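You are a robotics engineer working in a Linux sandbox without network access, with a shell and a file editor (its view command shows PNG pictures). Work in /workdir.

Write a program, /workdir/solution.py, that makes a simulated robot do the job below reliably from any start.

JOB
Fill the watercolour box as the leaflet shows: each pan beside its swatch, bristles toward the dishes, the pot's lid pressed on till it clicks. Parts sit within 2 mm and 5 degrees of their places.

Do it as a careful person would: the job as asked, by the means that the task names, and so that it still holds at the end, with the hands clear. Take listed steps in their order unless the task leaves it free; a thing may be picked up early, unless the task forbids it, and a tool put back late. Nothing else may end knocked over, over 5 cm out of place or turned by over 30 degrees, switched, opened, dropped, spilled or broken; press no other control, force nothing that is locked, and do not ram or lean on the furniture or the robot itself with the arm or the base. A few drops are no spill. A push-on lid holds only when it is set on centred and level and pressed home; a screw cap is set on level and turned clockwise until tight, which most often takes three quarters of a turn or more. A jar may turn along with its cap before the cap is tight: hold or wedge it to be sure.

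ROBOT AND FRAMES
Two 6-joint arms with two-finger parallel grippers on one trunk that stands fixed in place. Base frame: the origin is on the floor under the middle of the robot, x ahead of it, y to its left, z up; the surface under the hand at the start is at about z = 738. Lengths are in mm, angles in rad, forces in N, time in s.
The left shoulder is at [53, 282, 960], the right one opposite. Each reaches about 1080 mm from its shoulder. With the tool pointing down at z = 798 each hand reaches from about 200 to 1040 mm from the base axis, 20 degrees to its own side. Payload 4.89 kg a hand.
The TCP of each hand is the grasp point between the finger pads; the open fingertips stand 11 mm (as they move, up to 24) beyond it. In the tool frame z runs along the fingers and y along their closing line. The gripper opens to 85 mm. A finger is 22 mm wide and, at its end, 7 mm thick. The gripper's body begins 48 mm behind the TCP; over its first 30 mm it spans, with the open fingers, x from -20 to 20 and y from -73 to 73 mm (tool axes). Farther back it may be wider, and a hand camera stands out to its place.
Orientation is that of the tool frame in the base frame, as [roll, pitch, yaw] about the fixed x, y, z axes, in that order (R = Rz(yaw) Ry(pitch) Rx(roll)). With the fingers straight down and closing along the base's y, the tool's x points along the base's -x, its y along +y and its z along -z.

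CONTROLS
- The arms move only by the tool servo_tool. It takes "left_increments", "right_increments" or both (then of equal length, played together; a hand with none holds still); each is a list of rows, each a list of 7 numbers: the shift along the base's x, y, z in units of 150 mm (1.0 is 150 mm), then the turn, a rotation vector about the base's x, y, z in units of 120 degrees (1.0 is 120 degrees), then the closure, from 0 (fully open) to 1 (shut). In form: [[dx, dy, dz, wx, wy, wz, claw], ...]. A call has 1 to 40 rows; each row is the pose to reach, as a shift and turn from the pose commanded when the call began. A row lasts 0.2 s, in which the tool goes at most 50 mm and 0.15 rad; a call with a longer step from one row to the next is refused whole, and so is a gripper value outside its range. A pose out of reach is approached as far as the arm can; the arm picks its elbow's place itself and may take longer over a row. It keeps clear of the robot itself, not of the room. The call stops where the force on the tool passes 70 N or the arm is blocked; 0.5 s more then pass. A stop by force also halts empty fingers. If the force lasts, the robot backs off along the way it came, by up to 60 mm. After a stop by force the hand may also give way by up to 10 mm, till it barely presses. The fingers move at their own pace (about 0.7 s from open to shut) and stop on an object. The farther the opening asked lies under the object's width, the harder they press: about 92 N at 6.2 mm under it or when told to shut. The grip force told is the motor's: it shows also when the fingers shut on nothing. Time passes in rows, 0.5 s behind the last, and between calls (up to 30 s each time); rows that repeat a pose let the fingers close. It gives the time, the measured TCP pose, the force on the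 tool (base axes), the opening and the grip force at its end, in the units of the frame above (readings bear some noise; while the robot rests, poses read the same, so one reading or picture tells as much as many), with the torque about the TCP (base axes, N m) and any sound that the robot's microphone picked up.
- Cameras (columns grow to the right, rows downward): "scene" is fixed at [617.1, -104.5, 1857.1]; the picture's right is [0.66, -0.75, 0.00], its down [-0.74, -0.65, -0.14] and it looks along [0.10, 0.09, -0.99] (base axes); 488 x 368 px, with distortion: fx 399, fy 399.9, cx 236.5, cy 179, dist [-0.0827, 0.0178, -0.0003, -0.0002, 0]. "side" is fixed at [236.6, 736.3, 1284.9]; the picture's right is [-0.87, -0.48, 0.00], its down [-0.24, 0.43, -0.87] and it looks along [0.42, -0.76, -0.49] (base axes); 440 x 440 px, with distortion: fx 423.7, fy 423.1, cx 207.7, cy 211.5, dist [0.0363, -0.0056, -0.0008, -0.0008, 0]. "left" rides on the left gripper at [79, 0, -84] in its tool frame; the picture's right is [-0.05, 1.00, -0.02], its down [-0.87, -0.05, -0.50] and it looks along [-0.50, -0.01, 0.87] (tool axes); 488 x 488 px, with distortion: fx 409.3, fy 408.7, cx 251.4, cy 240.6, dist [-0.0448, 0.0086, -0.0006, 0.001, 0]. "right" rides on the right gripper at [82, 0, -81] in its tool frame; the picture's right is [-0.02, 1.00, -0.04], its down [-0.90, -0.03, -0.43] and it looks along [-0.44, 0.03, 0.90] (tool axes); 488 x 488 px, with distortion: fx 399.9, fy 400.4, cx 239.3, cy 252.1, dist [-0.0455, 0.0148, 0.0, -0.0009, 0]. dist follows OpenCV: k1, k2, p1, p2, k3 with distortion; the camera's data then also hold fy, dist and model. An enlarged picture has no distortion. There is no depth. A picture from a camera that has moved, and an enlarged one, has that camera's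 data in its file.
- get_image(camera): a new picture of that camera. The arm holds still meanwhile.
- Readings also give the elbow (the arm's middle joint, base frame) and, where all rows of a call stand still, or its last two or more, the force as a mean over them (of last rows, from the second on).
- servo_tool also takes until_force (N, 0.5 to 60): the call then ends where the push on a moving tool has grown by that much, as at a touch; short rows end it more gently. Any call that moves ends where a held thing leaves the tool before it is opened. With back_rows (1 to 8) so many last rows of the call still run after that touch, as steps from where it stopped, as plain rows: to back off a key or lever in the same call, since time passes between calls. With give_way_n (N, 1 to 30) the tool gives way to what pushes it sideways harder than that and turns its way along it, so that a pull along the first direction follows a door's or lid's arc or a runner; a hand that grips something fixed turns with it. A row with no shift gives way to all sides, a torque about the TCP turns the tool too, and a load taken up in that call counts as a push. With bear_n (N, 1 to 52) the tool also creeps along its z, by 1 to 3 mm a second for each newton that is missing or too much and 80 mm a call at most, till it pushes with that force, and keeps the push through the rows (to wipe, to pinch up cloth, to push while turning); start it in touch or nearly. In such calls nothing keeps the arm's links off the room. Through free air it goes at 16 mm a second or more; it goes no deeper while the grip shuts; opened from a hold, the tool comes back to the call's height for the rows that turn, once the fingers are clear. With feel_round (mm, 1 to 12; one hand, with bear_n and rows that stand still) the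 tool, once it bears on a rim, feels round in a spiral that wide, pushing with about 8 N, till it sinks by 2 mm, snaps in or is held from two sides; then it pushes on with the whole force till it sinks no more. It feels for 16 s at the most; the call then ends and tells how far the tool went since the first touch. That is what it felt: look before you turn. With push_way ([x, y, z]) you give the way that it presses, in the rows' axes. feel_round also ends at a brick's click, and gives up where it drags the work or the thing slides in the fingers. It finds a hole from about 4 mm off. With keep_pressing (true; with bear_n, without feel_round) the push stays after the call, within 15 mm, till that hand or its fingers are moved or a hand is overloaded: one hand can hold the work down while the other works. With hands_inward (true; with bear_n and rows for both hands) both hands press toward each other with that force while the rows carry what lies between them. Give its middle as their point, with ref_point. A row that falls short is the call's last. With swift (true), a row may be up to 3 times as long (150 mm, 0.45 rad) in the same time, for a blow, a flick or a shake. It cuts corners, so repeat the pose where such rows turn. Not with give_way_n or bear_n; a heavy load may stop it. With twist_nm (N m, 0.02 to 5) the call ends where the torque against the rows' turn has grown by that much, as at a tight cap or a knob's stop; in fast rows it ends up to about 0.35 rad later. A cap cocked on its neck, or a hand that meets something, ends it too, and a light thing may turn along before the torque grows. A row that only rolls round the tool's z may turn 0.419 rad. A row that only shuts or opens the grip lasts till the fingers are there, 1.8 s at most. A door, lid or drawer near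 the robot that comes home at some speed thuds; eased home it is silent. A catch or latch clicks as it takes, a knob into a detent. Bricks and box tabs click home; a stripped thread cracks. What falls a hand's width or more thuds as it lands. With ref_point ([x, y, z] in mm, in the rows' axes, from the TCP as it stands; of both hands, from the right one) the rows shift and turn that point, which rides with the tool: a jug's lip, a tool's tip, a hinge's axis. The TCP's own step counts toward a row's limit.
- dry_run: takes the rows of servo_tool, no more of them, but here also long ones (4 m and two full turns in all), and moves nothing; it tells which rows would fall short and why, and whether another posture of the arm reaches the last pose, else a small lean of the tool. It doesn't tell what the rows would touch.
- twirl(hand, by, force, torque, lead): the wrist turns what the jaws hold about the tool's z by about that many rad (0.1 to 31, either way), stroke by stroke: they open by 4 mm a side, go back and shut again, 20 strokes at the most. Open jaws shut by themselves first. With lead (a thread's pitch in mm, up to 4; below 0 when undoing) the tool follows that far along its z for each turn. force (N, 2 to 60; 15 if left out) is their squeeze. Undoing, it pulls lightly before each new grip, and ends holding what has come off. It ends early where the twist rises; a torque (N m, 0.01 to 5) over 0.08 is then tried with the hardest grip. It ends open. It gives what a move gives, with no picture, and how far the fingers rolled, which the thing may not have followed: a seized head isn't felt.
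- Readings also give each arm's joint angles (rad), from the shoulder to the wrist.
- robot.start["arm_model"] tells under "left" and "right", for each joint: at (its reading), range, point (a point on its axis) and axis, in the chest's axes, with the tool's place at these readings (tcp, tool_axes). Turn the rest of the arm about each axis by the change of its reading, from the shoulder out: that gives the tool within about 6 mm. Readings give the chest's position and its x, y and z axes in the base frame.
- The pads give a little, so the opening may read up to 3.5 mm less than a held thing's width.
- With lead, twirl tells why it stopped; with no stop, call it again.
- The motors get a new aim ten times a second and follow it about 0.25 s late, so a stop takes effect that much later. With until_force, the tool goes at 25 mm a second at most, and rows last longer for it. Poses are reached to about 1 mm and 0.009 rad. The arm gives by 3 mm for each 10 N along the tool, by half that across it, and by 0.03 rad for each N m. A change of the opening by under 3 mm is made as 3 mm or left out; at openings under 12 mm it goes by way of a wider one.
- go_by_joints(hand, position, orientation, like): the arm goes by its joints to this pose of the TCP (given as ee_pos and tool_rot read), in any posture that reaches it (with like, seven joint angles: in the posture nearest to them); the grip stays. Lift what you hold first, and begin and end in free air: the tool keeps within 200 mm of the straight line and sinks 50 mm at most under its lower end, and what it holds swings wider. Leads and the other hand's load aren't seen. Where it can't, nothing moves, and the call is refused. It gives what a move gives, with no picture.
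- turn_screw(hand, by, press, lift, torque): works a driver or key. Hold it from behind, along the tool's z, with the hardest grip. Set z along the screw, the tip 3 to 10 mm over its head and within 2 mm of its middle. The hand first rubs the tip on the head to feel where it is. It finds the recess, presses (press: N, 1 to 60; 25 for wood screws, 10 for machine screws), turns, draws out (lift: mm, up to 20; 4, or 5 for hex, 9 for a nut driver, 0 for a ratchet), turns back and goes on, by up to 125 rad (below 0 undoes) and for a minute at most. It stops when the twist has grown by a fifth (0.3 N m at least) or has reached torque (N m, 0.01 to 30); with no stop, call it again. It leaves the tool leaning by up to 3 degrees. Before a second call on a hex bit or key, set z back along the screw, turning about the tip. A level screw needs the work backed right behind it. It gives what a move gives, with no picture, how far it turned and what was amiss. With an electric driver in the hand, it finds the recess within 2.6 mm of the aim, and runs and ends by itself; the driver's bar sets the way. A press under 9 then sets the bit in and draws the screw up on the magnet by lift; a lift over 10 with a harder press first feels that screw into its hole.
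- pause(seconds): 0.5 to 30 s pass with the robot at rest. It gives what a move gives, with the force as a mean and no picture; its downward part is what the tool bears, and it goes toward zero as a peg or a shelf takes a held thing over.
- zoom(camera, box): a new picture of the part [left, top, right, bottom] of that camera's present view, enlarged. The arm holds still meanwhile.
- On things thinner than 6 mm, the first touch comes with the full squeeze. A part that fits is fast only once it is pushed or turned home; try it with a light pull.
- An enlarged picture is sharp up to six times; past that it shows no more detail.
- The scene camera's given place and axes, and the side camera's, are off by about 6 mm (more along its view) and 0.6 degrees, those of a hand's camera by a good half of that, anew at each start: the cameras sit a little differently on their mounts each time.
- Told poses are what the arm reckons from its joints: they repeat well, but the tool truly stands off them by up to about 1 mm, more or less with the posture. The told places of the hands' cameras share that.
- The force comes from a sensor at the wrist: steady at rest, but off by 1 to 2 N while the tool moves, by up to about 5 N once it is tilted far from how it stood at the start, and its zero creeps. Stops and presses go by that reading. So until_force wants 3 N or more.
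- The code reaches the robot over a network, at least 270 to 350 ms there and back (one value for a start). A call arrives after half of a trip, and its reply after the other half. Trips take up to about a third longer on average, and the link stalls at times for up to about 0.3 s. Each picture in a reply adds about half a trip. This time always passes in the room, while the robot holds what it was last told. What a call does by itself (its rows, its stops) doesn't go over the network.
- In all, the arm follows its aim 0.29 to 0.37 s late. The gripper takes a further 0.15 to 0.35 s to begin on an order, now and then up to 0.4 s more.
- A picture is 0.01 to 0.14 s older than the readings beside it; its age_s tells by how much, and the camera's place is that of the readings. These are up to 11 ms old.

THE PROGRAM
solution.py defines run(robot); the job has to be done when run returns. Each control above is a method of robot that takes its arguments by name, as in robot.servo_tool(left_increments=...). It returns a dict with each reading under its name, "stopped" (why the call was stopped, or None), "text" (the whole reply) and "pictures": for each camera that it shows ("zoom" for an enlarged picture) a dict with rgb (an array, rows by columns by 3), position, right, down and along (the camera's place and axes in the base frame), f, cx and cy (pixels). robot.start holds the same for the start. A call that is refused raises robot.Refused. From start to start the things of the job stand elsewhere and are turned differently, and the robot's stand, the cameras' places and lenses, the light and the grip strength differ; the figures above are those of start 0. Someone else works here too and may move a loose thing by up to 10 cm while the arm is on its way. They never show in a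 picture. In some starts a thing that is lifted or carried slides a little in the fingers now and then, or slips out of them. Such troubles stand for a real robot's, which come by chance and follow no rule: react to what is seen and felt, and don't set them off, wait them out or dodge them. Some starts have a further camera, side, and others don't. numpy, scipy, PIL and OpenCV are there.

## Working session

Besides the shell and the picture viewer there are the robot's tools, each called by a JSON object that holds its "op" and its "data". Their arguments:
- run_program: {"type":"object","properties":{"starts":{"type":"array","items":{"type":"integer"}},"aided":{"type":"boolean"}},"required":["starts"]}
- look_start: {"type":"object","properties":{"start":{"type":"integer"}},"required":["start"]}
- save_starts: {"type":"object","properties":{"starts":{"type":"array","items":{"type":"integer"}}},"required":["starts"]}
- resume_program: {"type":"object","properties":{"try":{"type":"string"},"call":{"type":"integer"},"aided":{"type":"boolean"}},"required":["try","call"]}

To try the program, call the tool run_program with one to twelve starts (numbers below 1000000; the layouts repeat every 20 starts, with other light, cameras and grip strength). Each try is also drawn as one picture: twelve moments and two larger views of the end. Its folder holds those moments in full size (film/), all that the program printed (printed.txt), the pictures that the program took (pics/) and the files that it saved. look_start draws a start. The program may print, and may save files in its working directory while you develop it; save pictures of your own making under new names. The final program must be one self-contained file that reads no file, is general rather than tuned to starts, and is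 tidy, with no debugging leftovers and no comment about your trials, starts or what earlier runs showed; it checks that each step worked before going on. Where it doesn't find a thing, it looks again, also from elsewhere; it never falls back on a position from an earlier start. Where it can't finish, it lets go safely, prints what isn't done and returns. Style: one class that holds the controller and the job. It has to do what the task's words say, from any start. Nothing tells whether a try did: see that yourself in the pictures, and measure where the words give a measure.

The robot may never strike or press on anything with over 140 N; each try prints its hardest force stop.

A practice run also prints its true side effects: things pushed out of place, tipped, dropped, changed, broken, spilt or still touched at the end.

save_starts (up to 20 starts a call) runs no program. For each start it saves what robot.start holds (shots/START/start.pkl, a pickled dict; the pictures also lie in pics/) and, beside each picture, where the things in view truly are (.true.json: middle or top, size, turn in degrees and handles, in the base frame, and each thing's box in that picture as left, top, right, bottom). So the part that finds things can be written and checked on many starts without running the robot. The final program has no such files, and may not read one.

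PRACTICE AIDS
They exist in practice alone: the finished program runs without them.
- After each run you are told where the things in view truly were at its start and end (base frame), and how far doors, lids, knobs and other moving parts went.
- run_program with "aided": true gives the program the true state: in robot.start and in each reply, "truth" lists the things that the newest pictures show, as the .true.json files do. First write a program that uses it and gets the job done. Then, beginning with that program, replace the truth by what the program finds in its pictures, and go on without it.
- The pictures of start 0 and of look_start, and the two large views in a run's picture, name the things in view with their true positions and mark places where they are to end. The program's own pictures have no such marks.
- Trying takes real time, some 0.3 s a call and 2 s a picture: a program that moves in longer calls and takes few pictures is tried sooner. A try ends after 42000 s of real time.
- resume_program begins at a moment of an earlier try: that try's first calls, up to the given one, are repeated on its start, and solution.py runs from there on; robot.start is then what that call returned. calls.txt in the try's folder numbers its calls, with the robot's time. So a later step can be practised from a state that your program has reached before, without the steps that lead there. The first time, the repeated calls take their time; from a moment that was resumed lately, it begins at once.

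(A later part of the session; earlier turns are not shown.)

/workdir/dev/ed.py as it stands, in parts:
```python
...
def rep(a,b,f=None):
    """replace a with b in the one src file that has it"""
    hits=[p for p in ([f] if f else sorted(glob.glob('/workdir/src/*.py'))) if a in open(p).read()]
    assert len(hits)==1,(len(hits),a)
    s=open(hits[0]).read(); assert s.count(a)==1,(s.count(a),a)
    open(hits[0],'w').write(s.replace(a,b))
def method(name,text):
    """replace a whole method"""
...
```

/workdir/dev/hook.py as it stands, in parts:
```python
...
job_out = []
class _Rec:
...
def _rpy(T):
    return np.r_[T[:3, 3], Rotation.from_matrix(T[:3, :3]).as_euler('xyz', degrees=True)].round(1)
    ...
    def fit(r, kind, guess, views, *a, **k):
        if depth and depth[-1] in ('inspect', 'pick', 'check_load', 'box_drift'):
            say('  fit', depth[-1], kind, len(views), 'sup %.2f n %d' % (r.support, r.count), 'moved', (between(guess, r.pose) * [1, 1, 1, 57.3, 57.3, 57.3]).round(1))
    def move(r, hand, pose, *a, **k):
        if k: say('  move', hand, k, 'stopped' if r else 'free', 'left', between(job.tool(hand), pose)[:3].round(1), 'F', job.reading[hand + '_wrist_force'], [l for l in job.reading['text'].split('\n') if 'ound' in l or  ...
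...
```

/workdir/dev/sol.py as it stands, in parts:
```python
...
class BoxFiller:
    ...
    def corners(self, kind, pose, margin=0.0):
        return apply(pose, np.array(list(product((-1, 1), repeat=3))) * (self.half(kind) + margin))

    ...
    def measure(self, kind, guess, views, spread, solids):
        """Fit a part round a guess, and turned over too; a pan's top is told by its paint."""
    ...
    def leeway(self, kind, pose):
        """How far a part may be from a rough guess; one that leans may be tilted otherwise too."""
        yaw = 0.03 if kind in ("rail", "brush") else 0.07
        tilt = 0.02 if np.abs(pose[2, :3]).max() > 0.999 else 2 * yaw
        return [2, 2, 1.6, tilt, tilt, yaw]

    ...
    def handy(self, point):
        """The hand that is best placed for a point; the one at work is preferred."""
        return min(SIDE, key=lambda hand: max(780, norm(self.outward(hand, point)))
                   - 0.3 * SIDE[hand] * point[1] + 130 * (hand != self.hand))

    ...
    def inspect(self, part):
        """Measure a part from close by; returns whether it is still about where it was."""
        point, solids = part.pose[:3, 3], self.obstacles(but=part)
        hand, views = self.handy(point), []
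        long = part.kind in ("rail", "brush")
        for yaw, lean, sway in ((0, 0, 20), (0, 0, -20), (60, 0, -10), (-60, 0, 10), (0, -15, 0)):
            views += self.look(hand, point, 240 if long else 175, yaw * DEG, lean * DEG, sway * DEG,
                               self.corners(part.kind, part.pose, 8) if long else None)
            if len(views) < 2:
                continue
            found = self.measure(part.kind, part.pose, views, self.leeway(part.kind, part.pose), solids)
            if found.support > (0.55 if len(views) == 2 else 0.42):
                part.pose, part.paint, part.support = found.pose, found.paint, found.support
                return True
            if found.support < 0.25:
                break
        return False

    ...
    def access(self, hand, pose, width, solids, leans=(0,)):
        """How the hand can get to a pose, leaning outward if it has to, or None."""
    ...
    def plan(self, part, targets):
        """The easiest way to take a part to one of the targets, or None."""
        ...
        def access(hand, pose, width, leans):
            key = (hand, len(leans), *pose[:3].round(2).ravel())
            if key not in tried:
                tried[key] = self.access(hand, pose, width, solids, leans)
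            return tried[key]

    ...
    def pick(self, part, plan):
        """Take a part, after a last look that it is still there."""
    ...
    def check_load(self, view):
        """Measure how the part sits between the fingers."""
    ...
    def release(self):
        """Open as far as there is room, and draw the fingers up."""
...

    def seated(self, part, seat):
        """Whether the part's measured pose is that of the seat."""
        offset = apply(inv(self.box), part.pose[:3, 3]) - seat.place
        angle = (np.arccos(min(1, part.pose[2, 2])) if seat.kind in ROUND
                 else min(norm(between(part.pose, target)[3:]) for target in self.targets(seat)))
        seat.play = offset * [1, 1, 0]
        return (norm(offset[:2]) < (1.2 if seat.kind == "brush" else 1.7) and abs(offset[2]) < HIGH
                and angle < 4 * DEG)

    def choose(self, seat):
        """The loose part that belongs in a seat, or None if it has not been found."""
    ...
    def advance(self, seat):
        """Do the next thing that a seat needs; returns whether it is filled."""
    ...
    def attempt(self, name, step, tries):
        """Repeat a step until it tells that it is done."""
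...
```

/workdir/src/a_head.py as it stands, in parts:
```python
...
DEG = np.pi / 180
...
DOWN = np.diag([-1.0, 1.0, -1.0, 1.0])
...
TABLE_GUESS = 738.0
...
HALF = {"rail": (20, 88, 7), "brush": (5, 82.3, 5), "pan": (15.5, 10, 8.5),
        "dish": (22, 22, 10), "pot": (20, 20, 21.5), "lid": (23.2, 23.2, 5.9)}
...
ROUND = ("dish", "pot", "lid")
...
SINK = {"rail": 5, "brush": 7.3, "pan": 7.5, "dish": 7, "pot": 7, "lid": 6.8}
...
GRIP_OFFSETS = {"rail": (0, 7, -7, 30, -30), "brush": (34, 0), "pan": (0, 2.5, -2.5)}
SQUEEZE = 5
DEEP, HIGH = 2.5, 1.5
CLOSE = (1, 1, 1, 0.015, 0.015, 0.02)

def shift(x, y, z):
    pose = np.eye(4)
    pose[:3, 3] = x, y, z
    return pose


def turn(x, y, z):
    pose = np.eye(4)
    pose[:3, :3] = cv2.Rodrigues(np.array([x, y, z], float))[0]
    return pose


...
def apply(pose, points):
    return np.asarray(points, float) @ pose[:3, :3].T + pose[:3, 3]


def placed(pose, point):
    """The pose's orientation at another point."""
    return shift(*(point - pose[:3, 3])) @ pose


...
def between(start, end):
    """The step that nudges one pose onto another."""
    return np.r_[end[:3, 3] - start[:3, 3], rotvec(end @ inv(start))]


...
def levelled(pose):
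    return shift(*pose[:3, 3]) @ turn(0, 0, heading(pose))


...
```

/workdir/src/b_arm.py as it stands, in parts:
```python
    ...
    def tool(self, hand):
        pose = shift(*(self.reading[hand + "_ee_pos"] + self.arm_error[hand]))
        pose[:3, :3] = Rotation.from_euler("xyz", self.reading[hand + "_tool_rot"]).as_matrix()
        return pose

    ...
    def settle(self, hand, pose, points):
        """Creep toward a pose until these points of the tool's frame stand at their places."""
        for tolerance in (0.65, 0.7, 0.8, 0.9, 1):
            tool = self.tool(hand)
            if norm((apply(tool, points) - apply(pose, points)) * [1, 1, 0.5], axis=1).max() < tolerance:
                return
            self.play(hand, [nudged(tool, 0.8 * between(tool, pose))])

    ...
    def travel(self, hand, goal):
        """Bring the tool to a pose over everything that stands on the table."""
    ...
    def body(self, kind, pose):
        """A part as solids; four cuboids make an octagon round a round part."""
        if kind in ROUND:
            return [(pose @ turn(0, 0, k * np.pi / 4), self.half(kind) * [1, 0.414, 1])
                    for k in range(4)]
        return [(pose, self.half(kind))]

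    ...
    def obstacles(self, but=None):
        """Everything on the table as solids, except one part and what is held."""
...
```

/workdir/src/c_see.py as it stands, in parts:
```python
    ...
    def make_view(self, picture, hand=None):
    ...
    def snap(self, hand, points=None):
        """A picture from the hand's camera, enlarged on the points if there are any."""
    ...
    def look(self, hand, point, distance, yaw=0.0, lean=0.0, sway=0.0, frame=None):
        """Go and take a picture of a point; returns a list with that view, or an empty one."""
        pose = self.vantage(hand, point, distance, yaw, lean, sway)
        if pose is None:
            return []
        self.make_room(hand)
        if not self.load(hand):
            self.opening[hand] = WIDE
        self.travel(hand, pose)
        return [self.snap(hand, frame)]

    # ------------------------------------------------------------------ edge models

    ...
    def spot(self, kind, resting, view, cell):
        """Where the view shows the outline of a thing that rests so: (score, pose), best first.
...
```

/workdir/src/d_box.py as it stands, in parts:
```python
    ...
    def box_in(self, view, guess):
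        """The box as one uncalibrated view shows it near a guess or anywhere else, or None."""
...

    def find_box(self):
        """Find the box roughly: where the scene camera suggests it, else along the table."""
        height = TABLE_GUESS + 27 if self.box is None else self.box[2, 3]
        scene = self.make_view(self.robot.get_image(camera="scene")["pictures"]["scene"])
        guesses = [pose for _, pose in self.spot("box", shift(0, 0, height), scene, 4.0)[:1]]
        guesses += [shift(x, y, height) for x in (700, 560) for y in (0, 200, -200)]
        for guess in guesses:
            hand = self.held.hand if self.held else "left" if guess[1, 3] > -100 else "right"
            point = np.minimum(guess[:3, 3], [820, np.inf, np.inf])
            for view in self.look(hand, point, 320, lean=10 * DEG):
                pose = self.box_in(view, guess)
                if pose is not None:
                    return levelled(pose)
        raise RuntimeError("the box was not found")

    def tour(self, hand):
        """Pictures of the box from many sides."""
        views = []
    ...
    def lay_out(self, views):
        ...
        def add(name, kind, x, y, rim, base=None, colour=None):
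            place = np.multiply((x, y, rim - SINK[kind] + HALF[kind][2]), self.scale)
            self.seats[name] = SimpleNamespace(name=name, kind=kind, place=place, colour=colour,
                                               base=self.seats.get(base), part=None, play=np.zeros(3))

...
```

```bash
cd /workdir && cat dev/build.py dev/hook.py dev/off.py dev/ed.py dev/main_e1.py dev/mont.py; ls; ls runs 2>/dev/null | head -30; ls -d */ 
```

```text
import sys,glob
s=''.join(open(f).read() for f in sorted(glob.glob('/workdir/src/*.py')))
open('/workdir/dev/sol.py','w').write(s)
if len(sys.argv)>1 and sys.argv[1]=='lib': sys.exit()
if len(sys.argv)>1: s+=open('/workdir/dev/hook.py').read()+open(f'/workdir/dev/main_{sys.argv[1]}.py').read()
if len(sys.argv)>3:
    import pickle,base64,zlib,numpy as np
    start,log,st=pickle.load(open(glob.glob(f'/workdir/runs/{sys.argv[2]}*/log.pkl')[0],'rb'))
    start=dict(start); start['pictures']={k:{**p,'rgb':np.zeros_like(p['rgb'])} for k,p in start['pictures'].items()}
    s+='\n_BLOB = %r\n'%base64.b85encode(zlib.compress(pickle.dumps((start,st['states'][int(sys.argv[3])])))).decode()
compile(s,'solution.py','exec'); open('/workdir/solution.py','w').write(s)


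import pickle as _pk, time as _time, traceback as _tb, copy as _copy
job_out = []
class _Rec:
    def __init__(s, robot):
        s._r = robot; s.start = robot.start; s.Refused = robot.Refused; s.log = []
    def __getattr__(s, name):
        def call(**k):
            r = getattr(s._r, name)(**k)
            q = dict(r); q['pictures'] = {c: {**p, 'rgb': cv2.imencode('.png', p['rgb'])[1]} for c, p in r.get('pictures', {}).items()}
            s.log.append((name, k, q))
            return r
        return call
def _state(job):
    return _copy.deepcopy({k: v for k, v in job.__dict__.items() if k not in ('robot', 'lens', 'reading') and not callable(v)})
def _rpy(T):
    return np.r_[T[:3, 3], Rotation.from_matrix(T[:3, :3]).as_euler('xyz', degrees=True)].round(1)
def _trace(job, count, out, states):
    def say(*a): out.append(f'#{count()} t={job.reading["t"]:.0f} ' + ' '.join(str(x) for x in a))
    depth = []
    def wrap(name, after, before=None):
        f = getattr(job, name)
        def g(*a, **k):
            if before: before(*a)
            depth.append(name)
            try: r = f(*a, **k)
            except Exception as e:
                if name in ('advance', 'recover', 'prepare', 'press_lid'): say('FAIL', name, e)
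                raise
            finally: depth.pop()
            if after: after(r, *a, **k)
            return r
        setattr(job, name, g)
    def fit(r, kind, guess, views, *a, **k):
        if depth and depth[-1] in ('inspect', 'pick', 'check_load', 'box_drift'):
            say('  fit', depth[-1], kind, len(views), 'sup %.2f n %d' % (r.support, r.count), 'moved', (between(guess, r.pose) * [1, 1, 1, 57.3, 57.3, 57.3]).round(1))
    def move(r, hand, pose, *a, **k):
        if k: say('  move', hand, k, 'stopped' if r else 'free', 'left', between(job.tool(hand), pose)[:3].round(1), 'F', job.reading[hand + '_wrist_force'], [l for l in job.reading['text'].split('\n') if 'ound' in l or 'eard' in l or 'click' in l or 'thud' in l])
    def adv(seat): states[count()] = _state(job); say('== advance', seat.name, 'cpu %.0f' % _time.process_time())
    wrap('fit', fit); wrap('move', move)
    wrap('advance', None, adv)
    for n in ('check_load', 'box_drift', 'prepare'): wrap(n, None)
    wrap('recover', None, lambda: say('recover'))
    wrap('search', None, lambda p, *a: say('search', np.round(p)))
    wrap('pick', None, lambda p, pl: say(' pick', pl.hand, 'cost %.1f w %.1f open %.1f' % (pl.cost, pl.width, pl.take.opening), _rpy(pl.take.pose), '->', _rpy(pl.target @ pl.grip)))
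    wrap('inspect', lambda r, p, *a: say(' inspect', r, p.kind, _rpy(p.pose), p.paint))
    wrap('discover', lambda r, v: say('discover', [(p.kind, *_rpy(p.pose).round().astype(int).tolist(), round(p.support, 2)) for p in job.parts if not job.in_box(p)], 'missing', {k: job.missing(k) for k in COUNT if job.missing(k)}), lambda v: states.__setitem__(count(), _state(job)))
    wrap('seated', lambda r, p, s: job.in_box(p) and say(' seated', r, s.name, _rpy(shift(*-s.place) @ inv(job.box) @ p.pose)))
    wrap('jaws', lambda r, h, o: say('  jaws', h, round(o, 1), '->', r, job.reading[h + '_finger_force'], 'F', job.reading[h + '_wrist_force']))
    wrap('settle', lambda r, h, p, pts: say('  settle', (between(p, job.tool(h)) * [1, 1, 1, 57.3, 57.3, 57.3]).round(1)))
    if hasattr(job, 'press_lid'): wrap('press_lid', None, lambda *a: states.__setitem__(count(), _state(job)))
def run(robot):
    np.set_printoptions(suppress=True, precision=2, linewidth=170)
    if '_BLOB' in globals(): rec, job = _resume(robot)
    else: rec = _Rec(robot); job = BoxFiller(rec)
    out = []; states = {}; job_out[:] = [out]
    _trace(job, lambda: len(rec.log), out, states)
    try:
        _main(job)
    except Exception:
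        print(_tb.format_exc()[-1500:])
    finally:
        st = _state(job); st['reading'] = {k: v for k, v in job.reading.items() if k != 'pictures'}; st['states'] = states
        _pk.dump((rec.start, rec.log, st), open('log.pkl', 'wb'))
        open('trace.txt', 'w').write('\n'.join(out) + '\n')
        print('cpu %.0f' % _time.process_time(), 'calls', len(rec.log), 't', job.reading['t'])
def _resume(robot):
    import base64, zlib
    start, st = _pk.loads(zlib.decompress(base64.b85decode(_BLOB)))
    rec = _Rec(robot); rec.start = start; job = BoxFiller(rec); job.__dict__.update(st); job.reading = rec.pause(seconds=0.5)
    return rec, job
"""offline helpers: load a run's log, rebuild a job, draw overlays"""
import sys, pickle, importlib, subprocess, cv2, numpy as np, json, glob, time
sys.path.insert(0,'/workdir/dev')
subprocess.run([sys.executable,'/workdir/dev/build.py','lib'],check=True)
import sol
from sol import *
from mont import mont
np.set_printoptions(suppress=True, precision=2, linewidth=170)
def dec(q):
    q=dict(q); q['pictures']={c:{**p,'rgb':cv2.imdecode(p['rgb'],1)} for c,p in q.get('pictures',{}).items()}
    return q
class Fake:
    class Refused(Exception): pass
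    def __init__(s,start,log): s.start=start; s.log=log; s.i=0
    def __getattr__(s,name):
        def call(**k):
            n,kk,q=s.log[s.i]; s.i+=1
            assert n==name,(n,name,s.i)
            return dec(q)
        return call
def load(run,state=True):
    f=glob.glob(f'/workdir/runs/{run}*/log.pkl')[0]
    start,log,st=pickle.load(open(f,'rb'))
    j=BoxFiller(Fake(start,log))
    if state: j.__dict__.update(st)
    return j,log
def views_of(j,log):
    """(call number, view) for every hand picture, with the job's present calibration"""
    out=[]; keep=j.reading; j.reading=j.robot.start
    for i,(n,k,q) in enumerate(log):
        if 'left_ee_pos' in q: j.reading=q
        if n in('get_image','zoom') and k['camera'] in SIDE:
            v=j.make_view(list(dec(q)['pictures'].values())[0],k['camera']); v.call=i+1; v.zoom=n=='zoom'; v.reading=j.reading; v.tool=j.tool(k['camera']); out.append(v)
    j.reading=keep
    return out
def draw(j,view,things,up=2,solids=(),crop=None):
    im=cv2.resize(view.rgb[...,::-1],None,fx=up,fy=up,interpolation=cv2.INTER_CUBIC); allp=[]
    for t in things:
        kind,pose=t[:2]; col=t[2] if len(t)>2 else (0,255,0)
        p,_,_=j.edges(kind,pose,view.pose[:3,3]); s=j.shows(view,p,solids)
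        px=(j.project(view,p[s])+.5)*up-.5; allp+=list(px)
        for u,v in px: cv2.circle(im,(int(u*16),int(v*16)),12,col,-1,cv2.LINE_AA,4)
    if crop and allp:
        c=(np.min(allp,0)+np.max(allp,0))/2; im=cv2.getRectSubPix(im,(crop,crop),tuple(np.round(c)+.5))
    return im
def drawsolids(j,view,solids,im,up=1,col=(0,255,255)):
    for pose,half in solids:
        c=apply(pose,np.array(list(product((-1,1),repeat=3)))*half); px=(j.project(view,c)+.5)*up-.5
        for a in range(8):
            for b in (1,2,4):
                if not a&b: cv2.line(im,tuple(px[a].astype(int)),tuple(px[a|b].astype(int)),col,1)
    return im
def rpy(T): return np.r_[T[:3,3],Rotation.from_matrix(T[:3,:3]).as_euler('xyz',degrees=True)]
def drawfit(j,view,kind,pose,size=300,solids=(),pad=1.25):
    """crop round a thing; green = matched edge point, red = unmatched, with the offset to the nearest edge"""
    tr=j.trace(kind,pose,view,1.5,solids)
    if tr is None: return np.zeros((size,size,3),np.uint8)
    c=(tr.pixels.min(0)+tr.pixels.max(0))/2; up=size/(np.ptp(tr.pixels,axis=0).max()*pad)
    M=np.array([[up,0,size/2-c[0]*up],[0,up,size/2-c[1]*up]]); im=cv2.warpAffine(view.rgb[...,::-1],M,(size,size),flags=cv2.INTER_CUBIC)
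    votes=tr.strength*np.exp(-.5*(tr.offsets/tr.blur[:,None])**2); m=votes.max(1)
    for p,s in zip(tr.pixels*up+M[:,2],m): cv2.circle(im,(int(p[0]*16),int(p[1]*16)),20,(0,int(255*min(1,2*s)),int(255*min(1,2-2*s))),-1,cv2.LINE_AA,4)
    cv2.putText(im,'%.2f'%m.mean(),(3,14),0,.45,(0,255,255),1)
    return im
import glob
def rep(a,b,f=None):
    """replace a with b in the one src file that has it"""
    hits=[p for p in ([f] if f else sorted(glob.glob('/workdir/src/*.py'))) if a in open(p).read()]
    assert len(hits)==1,(len(hits),a)
    s=open(hits[0]).read(); assert s.count(a)==1,(s.count(a),a)
    open(hits[0],'w').write(s.replace(a,b))
def method(name,text):
    """replace a whole method"""
    import re
    for p in sorted(glob.glob('/workdir/src/*.py')):
        s=open(p).read(); m=re.search(r'(    @staticmethod\n)?    def %s\('%name,s)
        if m:
            e=re.compile(r'\n\n(?=    def |    @|    # ---|\n?def |\Z)').search(s,m.end())
            open(p,'w').write(s[:m.start()]+(text.strip('\n')+'\n\n' if text else '')+s[e.end():]); return
    raise KeyError(name)
def _main(j):
    say=lambda *a: job_out[0].append('@@ '+' '.join(str(x) for x in a))
    for p in j.parts:
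        if p.kind=='pan': p.pose=p.pose@shift(0,0,-.4)
    for s in j.seats.values():
        rim={'rail':0,'brush':16.3,'pan':9,'dish':0,'pot':0,'lid':36}[s.kind]; s.place[2]=(rim-SINK[s.kind]+HALF[s.kind][2])*j.scale
    def probe(name,offs,feel):
        s=j.seats[name]; p=j.choose(s); j.inspect(p); pl=j.plan(p,j.targets(s)); j.pick(p,pl); h=pl.hand; sink=SINK[s.kind]*j.scale
        over=lambda z,o=(0,0): shift(*o,z)@pl.target@inv(j.held.pose)
        j.travel(h,over(sink+10)); v=j.snap(h); j.check_load(v); d=j.box_drift(v,pl.target[:3,3])
        for o in offs:
            j.move(h,over(sink+2.5,d+o),6); j.settle(h,over(sink+2.5,d+o),j.corners(s.kind,j.held.pose)); j.move(h,over(-2.5,d+o),1.2,until_force=8)
            say(name,o,between(over(0,d),j.tool(h))[:3].round(1),j.reading[h+'_wrist_force'],j.reading[h+'_moment'])
            j.move(h,shift(0,0,5)@j.tool(h),6)
        j.move(h,over(sink+8),6); j.check_load(j.snap(h))
        for o in feel:
            j.move(h,over(sink+1.5,d+o),6); t=j.reading['t']; j.play(h,[j.tool(h)]*10,bear_n=8,feel_round=3)
            say(name,'feel',o,between(over(0,d),j.tool(h))[:3].round(1),j.reading[h+'_wrist_force'],j.reading['t']-t,j.reading['text'].split('chest axes')[1][60:])
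            j.move(h,shift(0,0,sink+5)@j.tool(h),6); j.check_load(j.snap(h))
        j.put(pl.target,sink); j.attempt(name,lambda:j.advance(s),2)
    probe('near rail',[(0,0),(0,.8),(0,-.8),(.8,0),(-.8,0),(0,-1.5)],[(1.5,-1.5)])
    probe('near pan 4',[(0,0),(0,1.2),(0,-1.2),(1.2,0),(-1.2,0),(0,2)],[(2,-2)])
    for n in ('pot','lid'):
        s=j.seats[n]; j.attempt(n,lambda:j.advance(s),3)
    lid=[p for p in j.parts if p.kind=='lid'][0]; h=j.hand
    P=shift(*apply(lid.pose,[0,0,5.9*j.scale]))@DOWN@shift(0,0,-24.3); j.opening[h]=0; j.travel(h,shift(0,0,12)@P)
    for f in (4,12,22,32,44,56):
        j.move(h,shift(0,0,-30)@P,1.0,until_force=f); say('press',f,between(P,j.tool(h))[:3].round(1),j.reading[h+'_wrist_force'],j.reading['text'].split('chest axes')[1][60:],[k for k in j.reading if 'left' not in k and 'right' not in k])
        if 'click' in j.reading['text']: break
    j.move(h,shift(0,0,20)@P); j.inspect(lid); j.seated(lid,j.seats['lid'])
    P=j.box@shift(-85*j.scale-11-4,-120,-9)@DOWN@shift(0,0,-24.3); j.opening[h]=0; j.travel(h,shift(0,0,20)@P); j.move(h,P,3,until_force=6)
    j.move(h,shift(10,0,0)@P,1.0,until_force=12); say('push',between(P,j.tool(h))[:3].round(1),j.reading[h+'_wrist_force'],j.reading['stopped'])
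    j.move(h,P); v=j.look(h,j.box[:3,3],280); say('box',_rpy(j.box),_rpy(j.fit('box',j.box,v,[5,5,1,.003,.003,.05]).pose))
import sys,cv2,numpy as np
def mont(ims,cols,out,scale=1):
    h=max(i.shape[0] for i in ims); w=max(i.shape[1] for i in ims)
    rows=(len(ims)+cols-1)//cols
    M=np.zeros((rows*h,cols*w,3),np.uint8)
    for k,i in enumerate(ims):
        if i.ndim==2: i=np.dstack([i]*3)
        M[k//cols*h:k//cols*h+i.shape[0],k%cols*w:k%cols*w+i.shape[1]]=i
    if scale!=1: M=cv2.resize(M,None,fx=scale,fy=scale,interpolation=cv2.INTER_AREA if scale<1 else cv2.INTER_CUBIC)
    cv2.imwrite(out,M)
if __name__=='__main__':
    mont([cv2.imread(f) for f in sys.argv[4:]],int(sys.argv[2]),sys.argv[1],float(sys.argv[3]))
dev
pics
runs
shots
solution.py
src
start0
v
002_start1
003_start18
004_start18
006_start18
007_start18
008_start1
009_start1
010_start1
dev/
pics/
runs/
shots/
src/
start0/
v/
```

```bash
cd /workdir && cut -c1-260 runs/010_start1/trace.txt | head -120; ls runs/010_start1; cat runs/010_start1/printed.txt | head -30
```

```text
#5 t=210   fit inspect rail 2 sup 0.76 n 442 moved [-0.1 -0.3  0.7  0.5  0.9  0.3]
#5 t=210   fit inspect rail 2 sup 0.73 n 203 moved [-0.1 -0.1  0.9  0.3  0.5  0.1]
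#5 t=210  inspect True rail [838.2 186.9 752.3   0.1  -0.5 166.9] None
#5 t=210  pick left cost 1.8 w 38.6 open 47.6 [ 836.8  180.3  774.6  179.5   -0.1 -103.1] -> [745.1 -53.  787.7 180.    0.   88.7]
#7 t=215   fit pick rail 1 sup 0.85 n 185 moved [-0.5 -0.2 -0.   0.1 -0.   0. ]
#8 t=218   move left {'until_force': 7} free left [-0.2  1.1  0.2] F [0.2, -0.5, 0.2] []
#9 t=219   settle [ 0.3 -0.2 -0.2  0.1  0.   0.1]
#10 t=221   jaws left 33.6 -> 38.9 36.9 F [0.1, -0.3, -0.3]
#13 t=230   fit check_load rail 1 sup 0.88 n 122 moved [ 0.5  0.6 -0.1  0.1  0.   0. ]
#13 t=230   fit check_load rail 1 sup 0.88 n 122 moved [ 0.5  0.6 -0.1  0.1  0.   0. ]
#13 t=230   fit box_drift box 1 sup 0.71 n 63 moved [ 0.3  0.4 -0.   0.  -0.  -0. ]
#15 t=233   settle [ 0.5 -0.2  0.2  0.2  0.1 -0.1]
#16 t=236   move left {'until_force': 8} stopped left [ 0.2  0.4 -4.4] F [-0.4, 0.0, 2.3] []
@@ near rail (0, 0) [-0.2 -0.4  1.9] [-0.4, 0.0, 2.3] [0.16, 0.0, 0.04]
#20 t=240   settle [ 0.2 -0.5 -0.5 -0.2 -0.2  0. ]
#21 t=243   move left {'until_force': 8} free left [-0.3  0.  -1.9] F [-0.2, -1.5, 2.3] []
@@ near rail (0, 0.8) [ 0.3  0.8 -0.6] [-0.2, -1.5, 2.3] [0.33, -0.06, -0.02]
#24 t=247   settle [-0.5 -0.2  0.2 -0.  -0.3 -0.1]
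#25 t=250   move left {'until_force': 8} stopped left [-1.2 -0.3 -4.6] F [-0.7, 0.0, 1.6] []
@@ near rail (0, -0.8) [ 1.2 -0.5  2.1] [-0.7, 0.0, 1.6] [-0.1, -0.01, -0.07]
#29 t=255   settle [-0.5 -0.2 -0.4  0.1 -0.4 -0.2]
#30 t=258   move left {'until_force': 8} free left [-0.2 -0.3 -4.3] F [-2.5, 1.2, 5.9] []
@@ near rail (0.8, 0) [1.  0.3 1.8] [-2.5, 1.2, 5.9] [-0.06, -0.02, -0.26]
#34 t=262   settle [ 0.1  0.5 -0.1 -0.2  0.4  0.2]
#35 t=265   move left {'until_force': 8} stopped left [ 0.3  0.6 -6.6] F [0.7, -0.8, 1.2] []
@@ near rail (-0.8, 0) [-1.1 -0.6  4.1] [0.7, -0.8, 1.2] [0.23, 0.07, -0.03]
#39 t=270   settle [ 0.3 -0.3 -0.4 -0.3  0.1  0. ]
#40 t=273   move left {'until_force': 8} stopped left [-0.2  0.4 -4.2] F [0.2, -0.3, 1.2] []
@@ near rail (0, -1.5) [ 0.2 -1.9  1.7] [0.2, -0.3, 1.2] [-0.09, 0.01, 0.0]
#43 t=276   fit check_load rail 1 sup 0.90 n 121 moved [ 0.  -0.   0.1 -0.9  0.   0.2]
#43 t=276   fit check_load rail 1 sup 0.91 n 119 moved [ 0.  -0.   0.1 -0.9  0.   0.2]
@@ near rail feel (1.5, -1.5) [ 2.1 -0.  -1.5] [0.1, 0.0, 1.3] 12.800000000000011 d in row 10 (left hand): it sank and bears again, or is held from two sides; the commanded pose is now the measured one
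#47 t=292   fit check_load rail 1 sup 0.83 n 122 moved [-0.1 -0.3  0.4  0.6  0.   0.1]
#47 t=292   fit check_load rail 1 sup 0.88 n 122 moved [ 0.  -0.   0.9  0.8 -0.   0.1]
#49 t=294   fit check_load rail 1 sup 0.88 n 122 moved [0.  0.1 0.2 0.1 0.  0. ]
#49 t=294   fit check_load rail 1 sup 0.90 n 122 moved [ 0.1  0.2  0.5  0.2 -0.   0. ]
#49 t=294   fit box_drift box 1 sup 0.71 n 52 moved [ 2.1  0.1 -0.   0.  -0.   0. ]
#50 t=296   move left {'until_force': 7} free left [-0.2  0.6 -0.6] F [0.2, -0.4, -0.7] []
#54 t=301   settle [ 0.2 -0.6  0.5  0.  -0.2 -0.2]
#55 t=304   move left {'until_force': 8} stopped left [-0.7  0.6 -6.6] F [0.6, -0.6, 0.5] []
#57 t=305   fit check_load rail 1 sup 0.89 n 122 moved [0.  0.1 0.1 0.  0.  0. ]
#57 t=305   fit check_load rail 1 sup 0.90 n 122 moved [ 0.   0.1  0.3  0.1 -0.   0. ]
#57 t=305   fit box_drift box 1 sup 0.70 n 52 moved [ 2.2  0.2 -0.   0.  -0.   0. ]
#58 t=307   move left {'until_force': 7} free left [ 0.2 -0.6  0.2] F [0.1, -0.8, -0.5] []
#63 t=314   settle [-0.4  0.4  0.1 -0.2  0.1 -0.2]
#64 t=316   move left {'until_force': 8} stopped left [-0.7  1.1 -6.4] F [0.3, 0.5, 2.4] []
#66 t=318   fit check_load rail 1 sup 0.89 n 122 moved [ 0.   0.   0.1  0.1 -0.  -0. ]
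#66 t=318   fit check_load rail 1 sup 0.89 n 122 moved [ 0.   0.1  0.2  0.1 -0.  -0. ]
#66 t=318   fit box_drift box 1 sup 0.70 n 58 moved [ 2.3  0.2 -0.   0.  -0.   0.1]
#67 t=320   move left {'until_force': 7} free left [-0.1  0.1  0.2] F [0.4, 0.0, -1.1] []
#69 t=322   settle [ 0.2  0.1 -0.6  0.2  0.2 -0.2]
#70 t=325   move left {'until_force': 8} free left [-0.5  0.5 -3.9] F [-0.7, 0.3, 5.5] []
#71 t=327   jaws left 47.6 -> 48.5 0.1 F [0.4, -0.6, 0.1]
#72 t=329 == advance near rail cpu 2
#76 t=337   fit inspect rail 2 sup 0.85 n 395 moved [-0.6  0.1  0.6 -1.3  0.1  0. ]
#76 t=337   fit inspect rail 2 sup 0.84 n 153 moved [ 0.1 -0.   0.8 -0.   0.  -0. ]
#76 t=337  inspect True rail [747.  -60.2 767.5  -1.7   0.2  -1.2] None
#76 t=337  seated False near rail [ 2.  -0.4  2.1 -1.7  0.2  0.1]
#76 t=337  pick left cost 1.5 w 38.6 open 47.6 [ 747.2  -52.8  789.6 -179.8    1.7   88.8] -> [745.1 -53.  787.7 180.    0.   88.7]
#78 t=342   fit pick rail 1 sup 0.89 n 184 moved [ 0.4  0.2 -0.1  0.1 -0.  -0. ]
#79 t=345   move left {'until_force': 7} free left [-0.3 -0.4  0.1] F [0.2, -0.6, 0.5] []
#79 t=345   settle [ 0.3  0.4 -0.1  0.3  0.1 -0.2]
#80 t=347   jaws left 33.6 -> 38.9 36.3 F [-0.7, -0.7, 1.6]
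#83 t=351   fit check_load rail 1 sup 0.87 n 123 moved [ 0.5  0.  -0.2  0.3  0.   0.3]
#83 t=351   fit check_load rail 1 sup 0.87 n 123 moved [ 0.5 -0.1 -0.5  0.2  0.   0.3]
#83 t=351   fit box_drift box 1 sup 0.80 n 50 moved [ 2.2  0.1 -0.   0.  -0.   0. ]
#84 t=353   move left {'until_force': 7} free left [ 0.2 -0.6  0.6] F [0.1, -0.6, -0.7] []
#88 t=358   settle [-0.3  0.4 -0.1 -0.2 -0.3 -0.2]
#89 t=361   move left {'until_force': 8} stopped left [-0.   0.7 -6.9] F [0.7, -0.7, 0.8] []
#91 t=362   fit check_load rail 1 sup 0.90 n 123 moved [ 0.1 -0.  -0.1  0.2 -0.   0.1]
#91 t=362   fit check_load rail 1 sup 0.90 n 123 moved [ 0.1 -0.1 -0.2  0.2  0.   0.1]
#91 t=362   fit box_drift box 1 sup 0.71 n 52 moved [ 2.1  0.2 -0.   0.  -0.   0. ]
#92 t=364   move left {'until_force': 7} free left [-0.3 -0.4 -0.3] F [0.4, -0.7, -0.6] []
#93 t=365   settle [ 0.2  0.4  0.2 -0.2  0.1  0.2]
#94 t=368   move left {'until_force': 8} stopped left [-0.3  0.9 -6.9] F [0.4, -0.7, 0.4] []
#96 t=369   fit check_load rail 1 sup 0.90 n 124 moved [ 0. -0. -0.  0.  0.  0.]
#96 t=369   fit check_load rail 1 sup 0.90 n 123 moved [ 0.  -0.  -0.1 -0.   0.   0. ]
#96 t=369   fit box_drift box 1 sup 0.30 n 53 moved [ 0.1  0.2 -0.   0.  -0.   0. ]
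#96 t=369 FAIL advance the box is not where it was
#96 t=369 recover
#99 t=380   move left {'until_force': 5} stopped left [ 0.3  0.7 -5.4] F [0.9, -0.3, 0.2] []
#100 t=382   jaws left 47.6 -> 48.1 0.0 F [0.8, -0.1, 0.2]
#106 t=396   fit inspect pan 2 sup 0.82 n 274 moved [ 0.6 -0.1  0.3  0.1 -0.3  0.3]
#106 t=396   fit inspect pan 2 sup 0.84 n 185 moved [-0.  -0.   1.9 -0.1 -0.3  0.1]
#106 t=396  inspect True pan [ 851.6 -418.4  754.4    0.7   -0.1    7.5] [0.98 0.49 0.73]
#106 t=396  pick right cost 0.1 w 19.3 open 28.3 [ 851.5 -418.7  779.1  179.3    0.1 -172.5] -> [746.7 -73.7 797.8 180.    0.  178.7]
#108 t=400   fit pick pan 1 sup 0.93 n 116 moved [-0.7 -0.  -0.1 -0.   0.  -0.2]
#109 t=403   move right {'until_force': 7} free left [-0.5  0.2  0. ] F [-0.5, 0.0, -0.3] []
#109 t=403   settle [ 0.5 -0.2 -0.   0.1 -0.1  0. ]
#110 t=406   jaws right 14.3 -> 19.6 28.3 F [-0.4, 0.0, -0.3]
#113 t=411   fit check_load pan 1 sup 0.80 n 90 moved [-0.5  0.2 -0.1 -0.1  0.5  0.2]
#113 t=411   fit check_load pan 1 sup 0.83 n 88 moved [-0.   0.2 -1.3 -0.   2.   0.2]
#113 t=411   fit box_drift box 1 sup 0.80 n 152 moved [ 1.7  0.1 -0.  -0.  -0.   0.2]
#116 t=416   settle [0.  0.1 1.  0.  0.  0.2]
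#117 t=419   move right {'until_force': 8} free left [-0.1 -0.3  0.6] F [-0.5, 0.4, -0.2] []
@@ near pan 4 (0, 0) [ 0.1  0.3 -3.1] [-0.5, 0.4, -0.2] [-0.03, -0.05, -0.01]
#119 t=422   settle [ 0.1 -0.1 -0.1  0.  -0.   0.2]
#120 t=425   move right {'until_force': 8} free left [-0.2 -0.1 -0.7] F [-0.3, 0.2, -0.5] []
@@ near pan 4 (0, 1.2) [ 0.2  1.3 -1.8] [-0.3, 0.2, -0.5] [0.0, -0.03, 0.0]
#123 t=429   settle [ 0.1 -0.5  0.1  0.  -0.   0.2]
#124 t=432   move right {'until_force': 8} free left [-0.4 -0.7 -0.2] F [-0.3, 0.1, -0.1] []
@@ near pan 4 (0, -1.2) [ 0.4 -0.5 -2.3] [-0.3, 0.1, -0.1] [0.01, -0.05, -0.01]
#126 t=435   settle [ 0.3 -0.1  0.6  0.  -0.  -0.3]
#127 t=438   move right {'until_force': 8} free left [ 0.6 -0.4  0.7] F [-0.3, -0.2, 0.0] []
@@ near pan 4 (1.2, 0) [ 0.6  0.4 -3.2] [-0.3, -0.2, 0.0] [0.06, -0.03, -0.01]
#134 t=447   settle [ 0.2 -0.3 -0.2 -0.3 -0.3 -0.1]
#135 t=450   move right {'until_force': 8} free left [ 0.2  0.3 -0.1] F [-0.3, -0.3, 0.1] []
@@ near pan 4 (-1.2, 0) [-1.4 -0.3 -2.4] [-0.3, -0.3, 0.1] [0.07, -0.04, 0.0]
#137 t=453   settle [-0.3  0.4  0.2  0.2 -0.1  0.3]
#138 t=456   move right {'until_force': 8} free left [ 0.1 -0.1 -0.3] F [-0.6, -0.6, -0.1] []
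@@ near pan 4 (0, 2) [-0.1  2.1 -2.2] [-0.6, -0.6, -0.1] [0.1, -0.08, 0.0]
#141 t=459   fit check_load pan 1 sup 0.81 n 90 moved [-0.   0.1 -0.  -0.   0.3  0.1]
#141 t=459   fit check_load pan 1 sup 0.83 n 88 moved [ 0.4  0.  -1.1 -0.   1.5  0.1]
@@ near pan 4 feel (2, -2) [ 3.5 -5.2 -6.1] [1.8, -0.6, 7.1] 18.599999999999966 
#145 t=481   fit check_load pan 1 sup 0.81 n 90 moved [ 0.   0.  -0.  -0.   0.5  0.1]
#145 t=481   fit check_load pan 1 sup 0.81 n 88 moved [ 0.4 -0.1 -1.1  0.1  1.8  0. ]
#147 t=484   fit check_load pan 1 sup 0.84 n 89 moved [-0.  -0.  -0.  -0.   0.2  0. ]
#147 t=484   fit check_load pan 1 sup 0.87 n 88 moved [ 0.4 -0.1 -1.   0.   1.3  0. ]
#147 t=484   fit box_drift box 1 sup 0.35 n 151 moved [ 1.4 -0.5 -0.  -0.  -0.   0.1]
calls.txt
film
film.png
log.pkl
pics
printed.txt
solution.py
trace.txt
near rail: the box is not where it was
Traceback (most recent call last):
  File "solution.py", line 1360, in run
    _main(job)
    ~~~~~^^^^^
  File "solution.py", line 1394, in _main
    probe('near pan 4',[(0,0),(0,1.2),(0,-1.2),(1.2,0),(-1.2,0),(0,2)],[(2,-2)])
    ~~~~~^^^^^^^^^^^^^^^^^^^^^^^^^^^^^^^^^^^^^^^^^^^^^^^^^^^^^^^^^^^^^^^^^^^^^^^
  File "solution.py", line 1392, in probe
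    j.put(pl.target,sink); j.attempt(name,lambda:j.advance(s),2)
    ~~~~~^^^^^^^^^^^^^^^^
  File "solution.py", line 1179, in put
    offset = np.add(trial, self.box_drift(view, target[:3, 3]) if sink else 0)
                           ~~~~~~~~~~~~~~^^^^^^^^^^^^^^^^^^^^^
  File "solution.py", line 1327, in g
    try: r = f(*a, **k)
             ~^^^^^^^^^
  File "solution.py", line 805, in box_drift
    raise RuntimeError("the box is not where it was")
RuntimeError: the box is not where it was

cpu 3 calls 147 t 483.6
```

View /workdir/start0/pics/000_side.png

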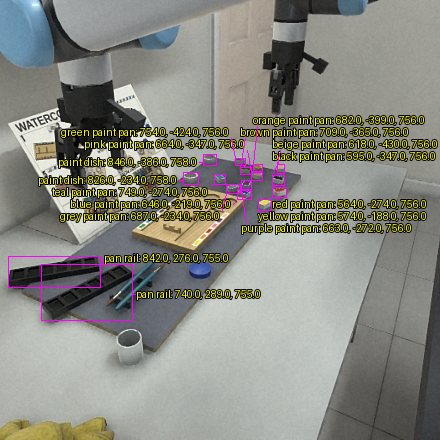

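```bash
cd /workdir && cat > /tmp/e.py <<'EOF'
import sys; sys.path.insert(0,'/workdir/dev')
from ed import *
rep('''SQUEEZE = 5
DEEP, HIGH = 2.5, 1.5
CLOSE''','''SQUEEZE = 5
CLOSE''')
# views: what hides things
rep('''        self.travel(hand, pose)
        return [self.snap(hand, frame)]''','''        self.travel(hand, pose)
        view = self.snap(hand, frame)
        view.fingers += self.load(hand, self.tool(hand))
        return [view]''')
method('load','''
    def load(self, hand, frame=np.eye(4)):
        """What a hand holds, as solids in the tool's frame or with the tool at a pose."""
        holding = self.held is not None and self.held.hand == hand
        return self.body(self.held.part.kind, frame @ self.held.pose) if holding else []
''')
method('find_box','''
    def find_box(self):
        """Find the box roughly: where it was, where the scene camera has it or along the table."""
        guesses = [] if self.box is None else [self.box]
        height = self.box[2, 3] if guesses else TABLE_GUESS + 27
        scene = self.make_view(self.robot.get_image(camera="scene")["pictures"]["scene"])
        guesses += [pose for _, pose in self.spot("box", shift(0, 0, height), scene, 4.0)[:1]]
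        guesses += [shift(x, y, height) for x in (700, 560) for y in (0, 200, -200)]
        for guess in guesses:
            hand = self.held.hand if self.held else "left" if guess[1, 3] > -100 else "right"
            point = np.minimum(guess[:3, 3], [820, np.inf, np.inf])
            for view in self.look(hand, point, 320, lean=10 * DEG):
                pose = self.box_in(view, guess)
                if pose is not None:
                    return levelled(pose)
        raise RuntimeError("the box was not found")
''')
method('box_drift','''
    def move_box(self, pose):
        """Take the box, with what lies in it, to stand at another place on the mat."""
        pose = placed(levelled(pose), np.r_[pose[:2, 3], self.box[2, 3]])
        for part in filter(self.in_box, self.parts):
            part.pose = pose @ inv(self.box) @ part.pose
        self.box = pose

    def track_box(self, views):
        """Follow the loose box in views that show enough of it; look for it if it is gone."""
        found = self.fit("box", self.box, views, [1.5, 1.5, 0.1, 0, 0, 0.006],
                         solids=self.obstacles()[4:])
        if found.count >= 45 and found.support > 0.45:
            self.move_box(found.pose)
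        elif found.count >= 45:
            self.move_box(self.find_box())
            raise RuntimeError("the box had to be looked for again")
''')
rep(''', part=None, play=np.zeros(3))''',''', part=None)''')
rep('''            if len(views) < 2:
                continue
            found = self.measure(part.kind, part.pose, views, self.leeway(part.kind, part.pose), solids)
''','''            if len(views) < 2:
                continue
            if self.in_box(part):
                self.track_box(views)
            found = self.measure(part.kind, part.pose, views, self.leeway(part.kind, part.pose),
                                 self.obstacles(but=part))
''')
rep('''        point, solids = part.pose[:3, 3], self.obstacles(but=part)
        hand, views = self.handy(point), []
        long''','''        point = part.pose[:3, 3]
        hand, views = self.handy(point), []
        long''')
method('put','''
    def tip_in(self, target, sink):
        """Dip a corner of a rail into its pocket, slide it to the walls and lay the rail level."""
        half = self.half("rail")
        foot = placed(self.box, apply(target, [0, 0, -half[2]]))
        for slide, height, dip in ((1.8, 5, 1.7), (1.8, 0.3, 1.7), (-0.6, 0.3, 1.7), (-0.9, -3, 0)):
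            tipped = shift(slide, slide, sink + height) @ turn(dip / half[1], -dip / half[0], 0)
            self.move(self.held.hand, foot @ tipped @ inv(foot) @ target @ inv(self.held.pose), 1.2,
                      until_force=8)

    def lower(self, target, sink):
        """Lower the held part toward a target till it bears; returns how much too high it is."""
        hand, kind, goal = self.held.hand, self.held.part.kind, target @ inv(self.held.pose)
        above = shift(0, 0, sink + 2.5) @ goal
        if not self.access(hand, shift(0, 0, 2.5) @ goal, self.held.width, self.obstacles()):
            raise RuntimeError(f"the {kind} sits badly in the fingers")
        if kind == "rail" and sink:
            self.tip_in(target, sink)
        elif not self.move(hand, above, 3, until_force=7):
            self.settle(hand, above, self.corners(kind, self.held.pose))
        self.move(hand, shift(0, 0, -4.5) @ goal, 1.2, until_force=8)
        return self.tool(hand)[2, 3] - goal[2, 3]

    def put(self, target, sink):
        """Set the held part down at a target, sunk by so much into the box or else on the mat."""
        hand, kind, in_box = self.held.hand, self.held.part.kind, inv(self.box) @ target
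        self.travel(hand, shift(0, 0, sink + 10) @ target @ inv(self.held.pose))
        for offset in ((0, 0), (0, 0), (0.8, 0), (-0.8, 0), (0, 0.8), (0, -0.8)):
            view = self.snap(hand)
            self.check_load(view)
            if sink:
                view.fingers += self.load(hand, self.tool(hand))
                self.track_box([view])
            height = self.lower(shift(*offset, 0) @ self.box @ in_box, sink)
            if height < (1.3 if kind == "rail" and sink else 2.2):
                return self.release()
            self.move(hand, shift(0, 0, max(4, sink + 9 - height)) @ self.tool(hand), 6)
        raise RuntimeError(f"the {kind} does not go in")
''')
method('targets','''
    def offset(self, part, seat):
        """How far a part's middle is from its place in a seat, in the box's axes."""
        return apply(inv(self.box), part.pose[:3, 3]) - seat.place

    def targets(self, seat):
        """The poses in which a part fills a seat, on the rail or pot as that was seen to lie."""
        play = self.offset(seat.base.part, seat.base) * [1, 1, 0] if seat.base else 0
        step = 15 if seat.kind in ROUND else 360 if seat.kind == "brush" else 180
        return [self.box @ shift(*(seat.place + play)) @ turn(0, 0, yaw * DEG)
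                for yaw in range(0, 360, step)]
''')
method('seated','''
    def seated(self, part, seat):
        """Whether the part's measured pose is that of the seat."""
        offset = self.offset(part, seat)
        angle = (np.arccos(min(1, part.pose[2, 2])) if seat.kind in ROUND
                 else min(norm(between(part.pose, target)[3:]) for target in self.targets(seat)))
        return (norm(offset[:2]) < (1.2 if seat.kind == "brush" else 1.7) and abs(offset[2]) < 1.5
                and angle < 4 * DEG)
''')
EOF
python /tmp/e.py && sed -i "s/'box_drift'/'track_box'/g" dev/hook.py && cat > dev/main_e2.py <<'EOF'
def _main(j):
    say=lambda *a: job_out[0].append('@@ '+' '.join(str(x) for x in a))
    for p in j.parts:
        if p.kind=='pan': p.pose=p.pose@shift(0,0,-.4)
    for s in j.seats.values():
        rim={'rail':0,'brush':16.3,'pan':9,'dish':0,'pot':0,'lid':36}[s.kind]; s.place[2]=(rim-SINK[s.kind]+HALF[s.kind][2])*j.scale
    def probe(name,offs):
        s=j.seats[name]; p=j.choose(s); j.inspect(p); pl=j.plan(p,j.targets(s)); j.pick(p,pl); h=pl.hand; sink=SINK[s.kind]*j.scale
        rel=inv(j.box)@pl.target
        j.travel(h,shift(0,0,sink+10)@pl.target@inv(j.held.pose))
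        for o in offs:
            v=j.snap(h); j.check_load(v); v.fingers+=j.load(h,j.tool(h)); j.track_box([v])
            z=j.lower(shift(*o,0)@j.box@rel,sink)
            say(name,o,round(z,1),_rpy(j.box))
            j.move(h,shift(0,0,sink+9-z)@j.tool(h),6)
        j.put(j.box@rel,sink); j.attempt(name,lambda:j.advance(s),2)
    probe('near rail',[(0,0),(1.2,1.2),(-1.2,-1.2),(1.2,-1.2),(-1.2,1.2),(0,0)])
    probe('near pan 4',[(0,0),(0,1),(0,-1),(1,0),(-1,0)])
    for n in ('pot','lid'):
        s=j.seats[n]; j.attempt(n,lambda:j.advance(s),3)
    lid=[p for p in j.parts if p.kind=='lid'][0]; h=j.hand
    P=shift(*apply(lid.pose,[0,0,5.9*j.scale]))@DOWN@shift(0,0,-24.6); j.opening[h]=15; j.travel(h,shift(0,0,12)@P)
    for f in (4,12,22,32,44,56):
        j.move(h,shift(0,0,-30)@P,1.0,until_force=f); say('press',f,between(P,j.tool(h))[:3].round(1),j.reading[h+'_wrist_force'],j.reading['text'].split('chest axes')[1][55:],[k for k in j.reading if 'left' not in k and 'right' not in k])
        if 'click' in j.reading['text']: say(j.reading['text']); break
    j.move(h,shift(0,0,20)@P); j.inspect(lid); j.seated(lid,j.seats['lid'])
EOF
python dev/build.py e2 009 119
```

```text
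(no output)
```

{"op": "resume_program", "data": {"try": "009_start1", "call": 119}}

```text
start 1: the program ran to its end; ended at 533 s after 163 calls; force stops 0; side effects: none; picture: runs/011_start1/film.png
truly, at the start (base frame, mm): pan rail middle [952.0, 240.0, 753.0], turned -110.0 degrees; pan rail middle [838.0, 187.0, 753.0], turned 77.0 degrees; blue paint pan middle [801.0, -310.0, 754.0], turned 134.0 degrees; red paint pan middle [656.0, -227.0, 754.0], turned -39.0 degrees; black paint pan middle [718.0, -423.0, 754.0], turned -48.0 degrees; beige paint pan middle [709.0, -522.0, 744.0], turned 105.0 degrees; yellow paint pan middle [680.0, -317.0, 754.0], turned 118.0 degrees; teal paint pan middle [654.0, -385.0, 754.0], turned -16.0 degrees; pink paint pan middle [852.0, -418.0, 754.0], turned -83.0 degrees; brown paint pan middle [740.0, -455.0, 754.0], turned 42.0 degrees; green paint pan middle [754.0, -270.0, 754.0], turned 149.0 degrees; grey paint pan middle [741.0, -336.0, 754.0], turned 89.0 degrees; orange paint pan middle [819.0, -471.0, 754.0], turned -16.0 degrees; purple paint pan middle [801.0, -364.0, 754.0], turned 19.0 degrees; paint dish middle [881.0, -318.0, 756.0], turned -8.0 degrees; paint dish middle [916.0, -418.0, 756.0], turned -175.0 degrees
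truly, at the end (base frame, mm): pan rail middle [952.0, 240.0, 753.0], turned -110.0 degrees; pan rail middle [739.0, -65.0, 766.0], turned -92.0 degrees; blue paint pan middle [801.0, -310.0, 754.0], turned 134.0 degrees; red paint pan middle [656.0, -227.0, 754.0], turned -39.0 degrees; black paint pan middle [718.0, -423.0, 754.0], turned -48.0 degrees; beige paint pan middle [709.0, -522.0, 744.0], turned 105.0 degrees; yellow paint pan middle [680.0, -317.0, 754.0], turned 118.0 degrees; teal paint pan middle [655.0, -385.0, 754.0], turned -16.0 degrees; pink paint pan middle [739.0, -79.0, 773.0], turned -92.0 degrees; brown paint pan middle [740.0, -455.0, 754.0], turned 42.0 degrees; green paint pan middle [755.0, -270.0, 754.0], turned 149.0 degrees; grey paint pan middle [741.0, -336.0, 754.0], turned 89.0 degrees; orange paint pan middle [819.0, -470.0, 754.0], turned -16.0 degrees; purple paint pan middle [802.0, -364.0, 754.0], turned 19.0 degrees; paint dish middle [881.0, -318.0, 756.0], turned -8.0 degrees; paint dish middle [916.0, -418.0, 756.0], turned -175.0 degrees
cpu 4 calls 163 t 532.5
```

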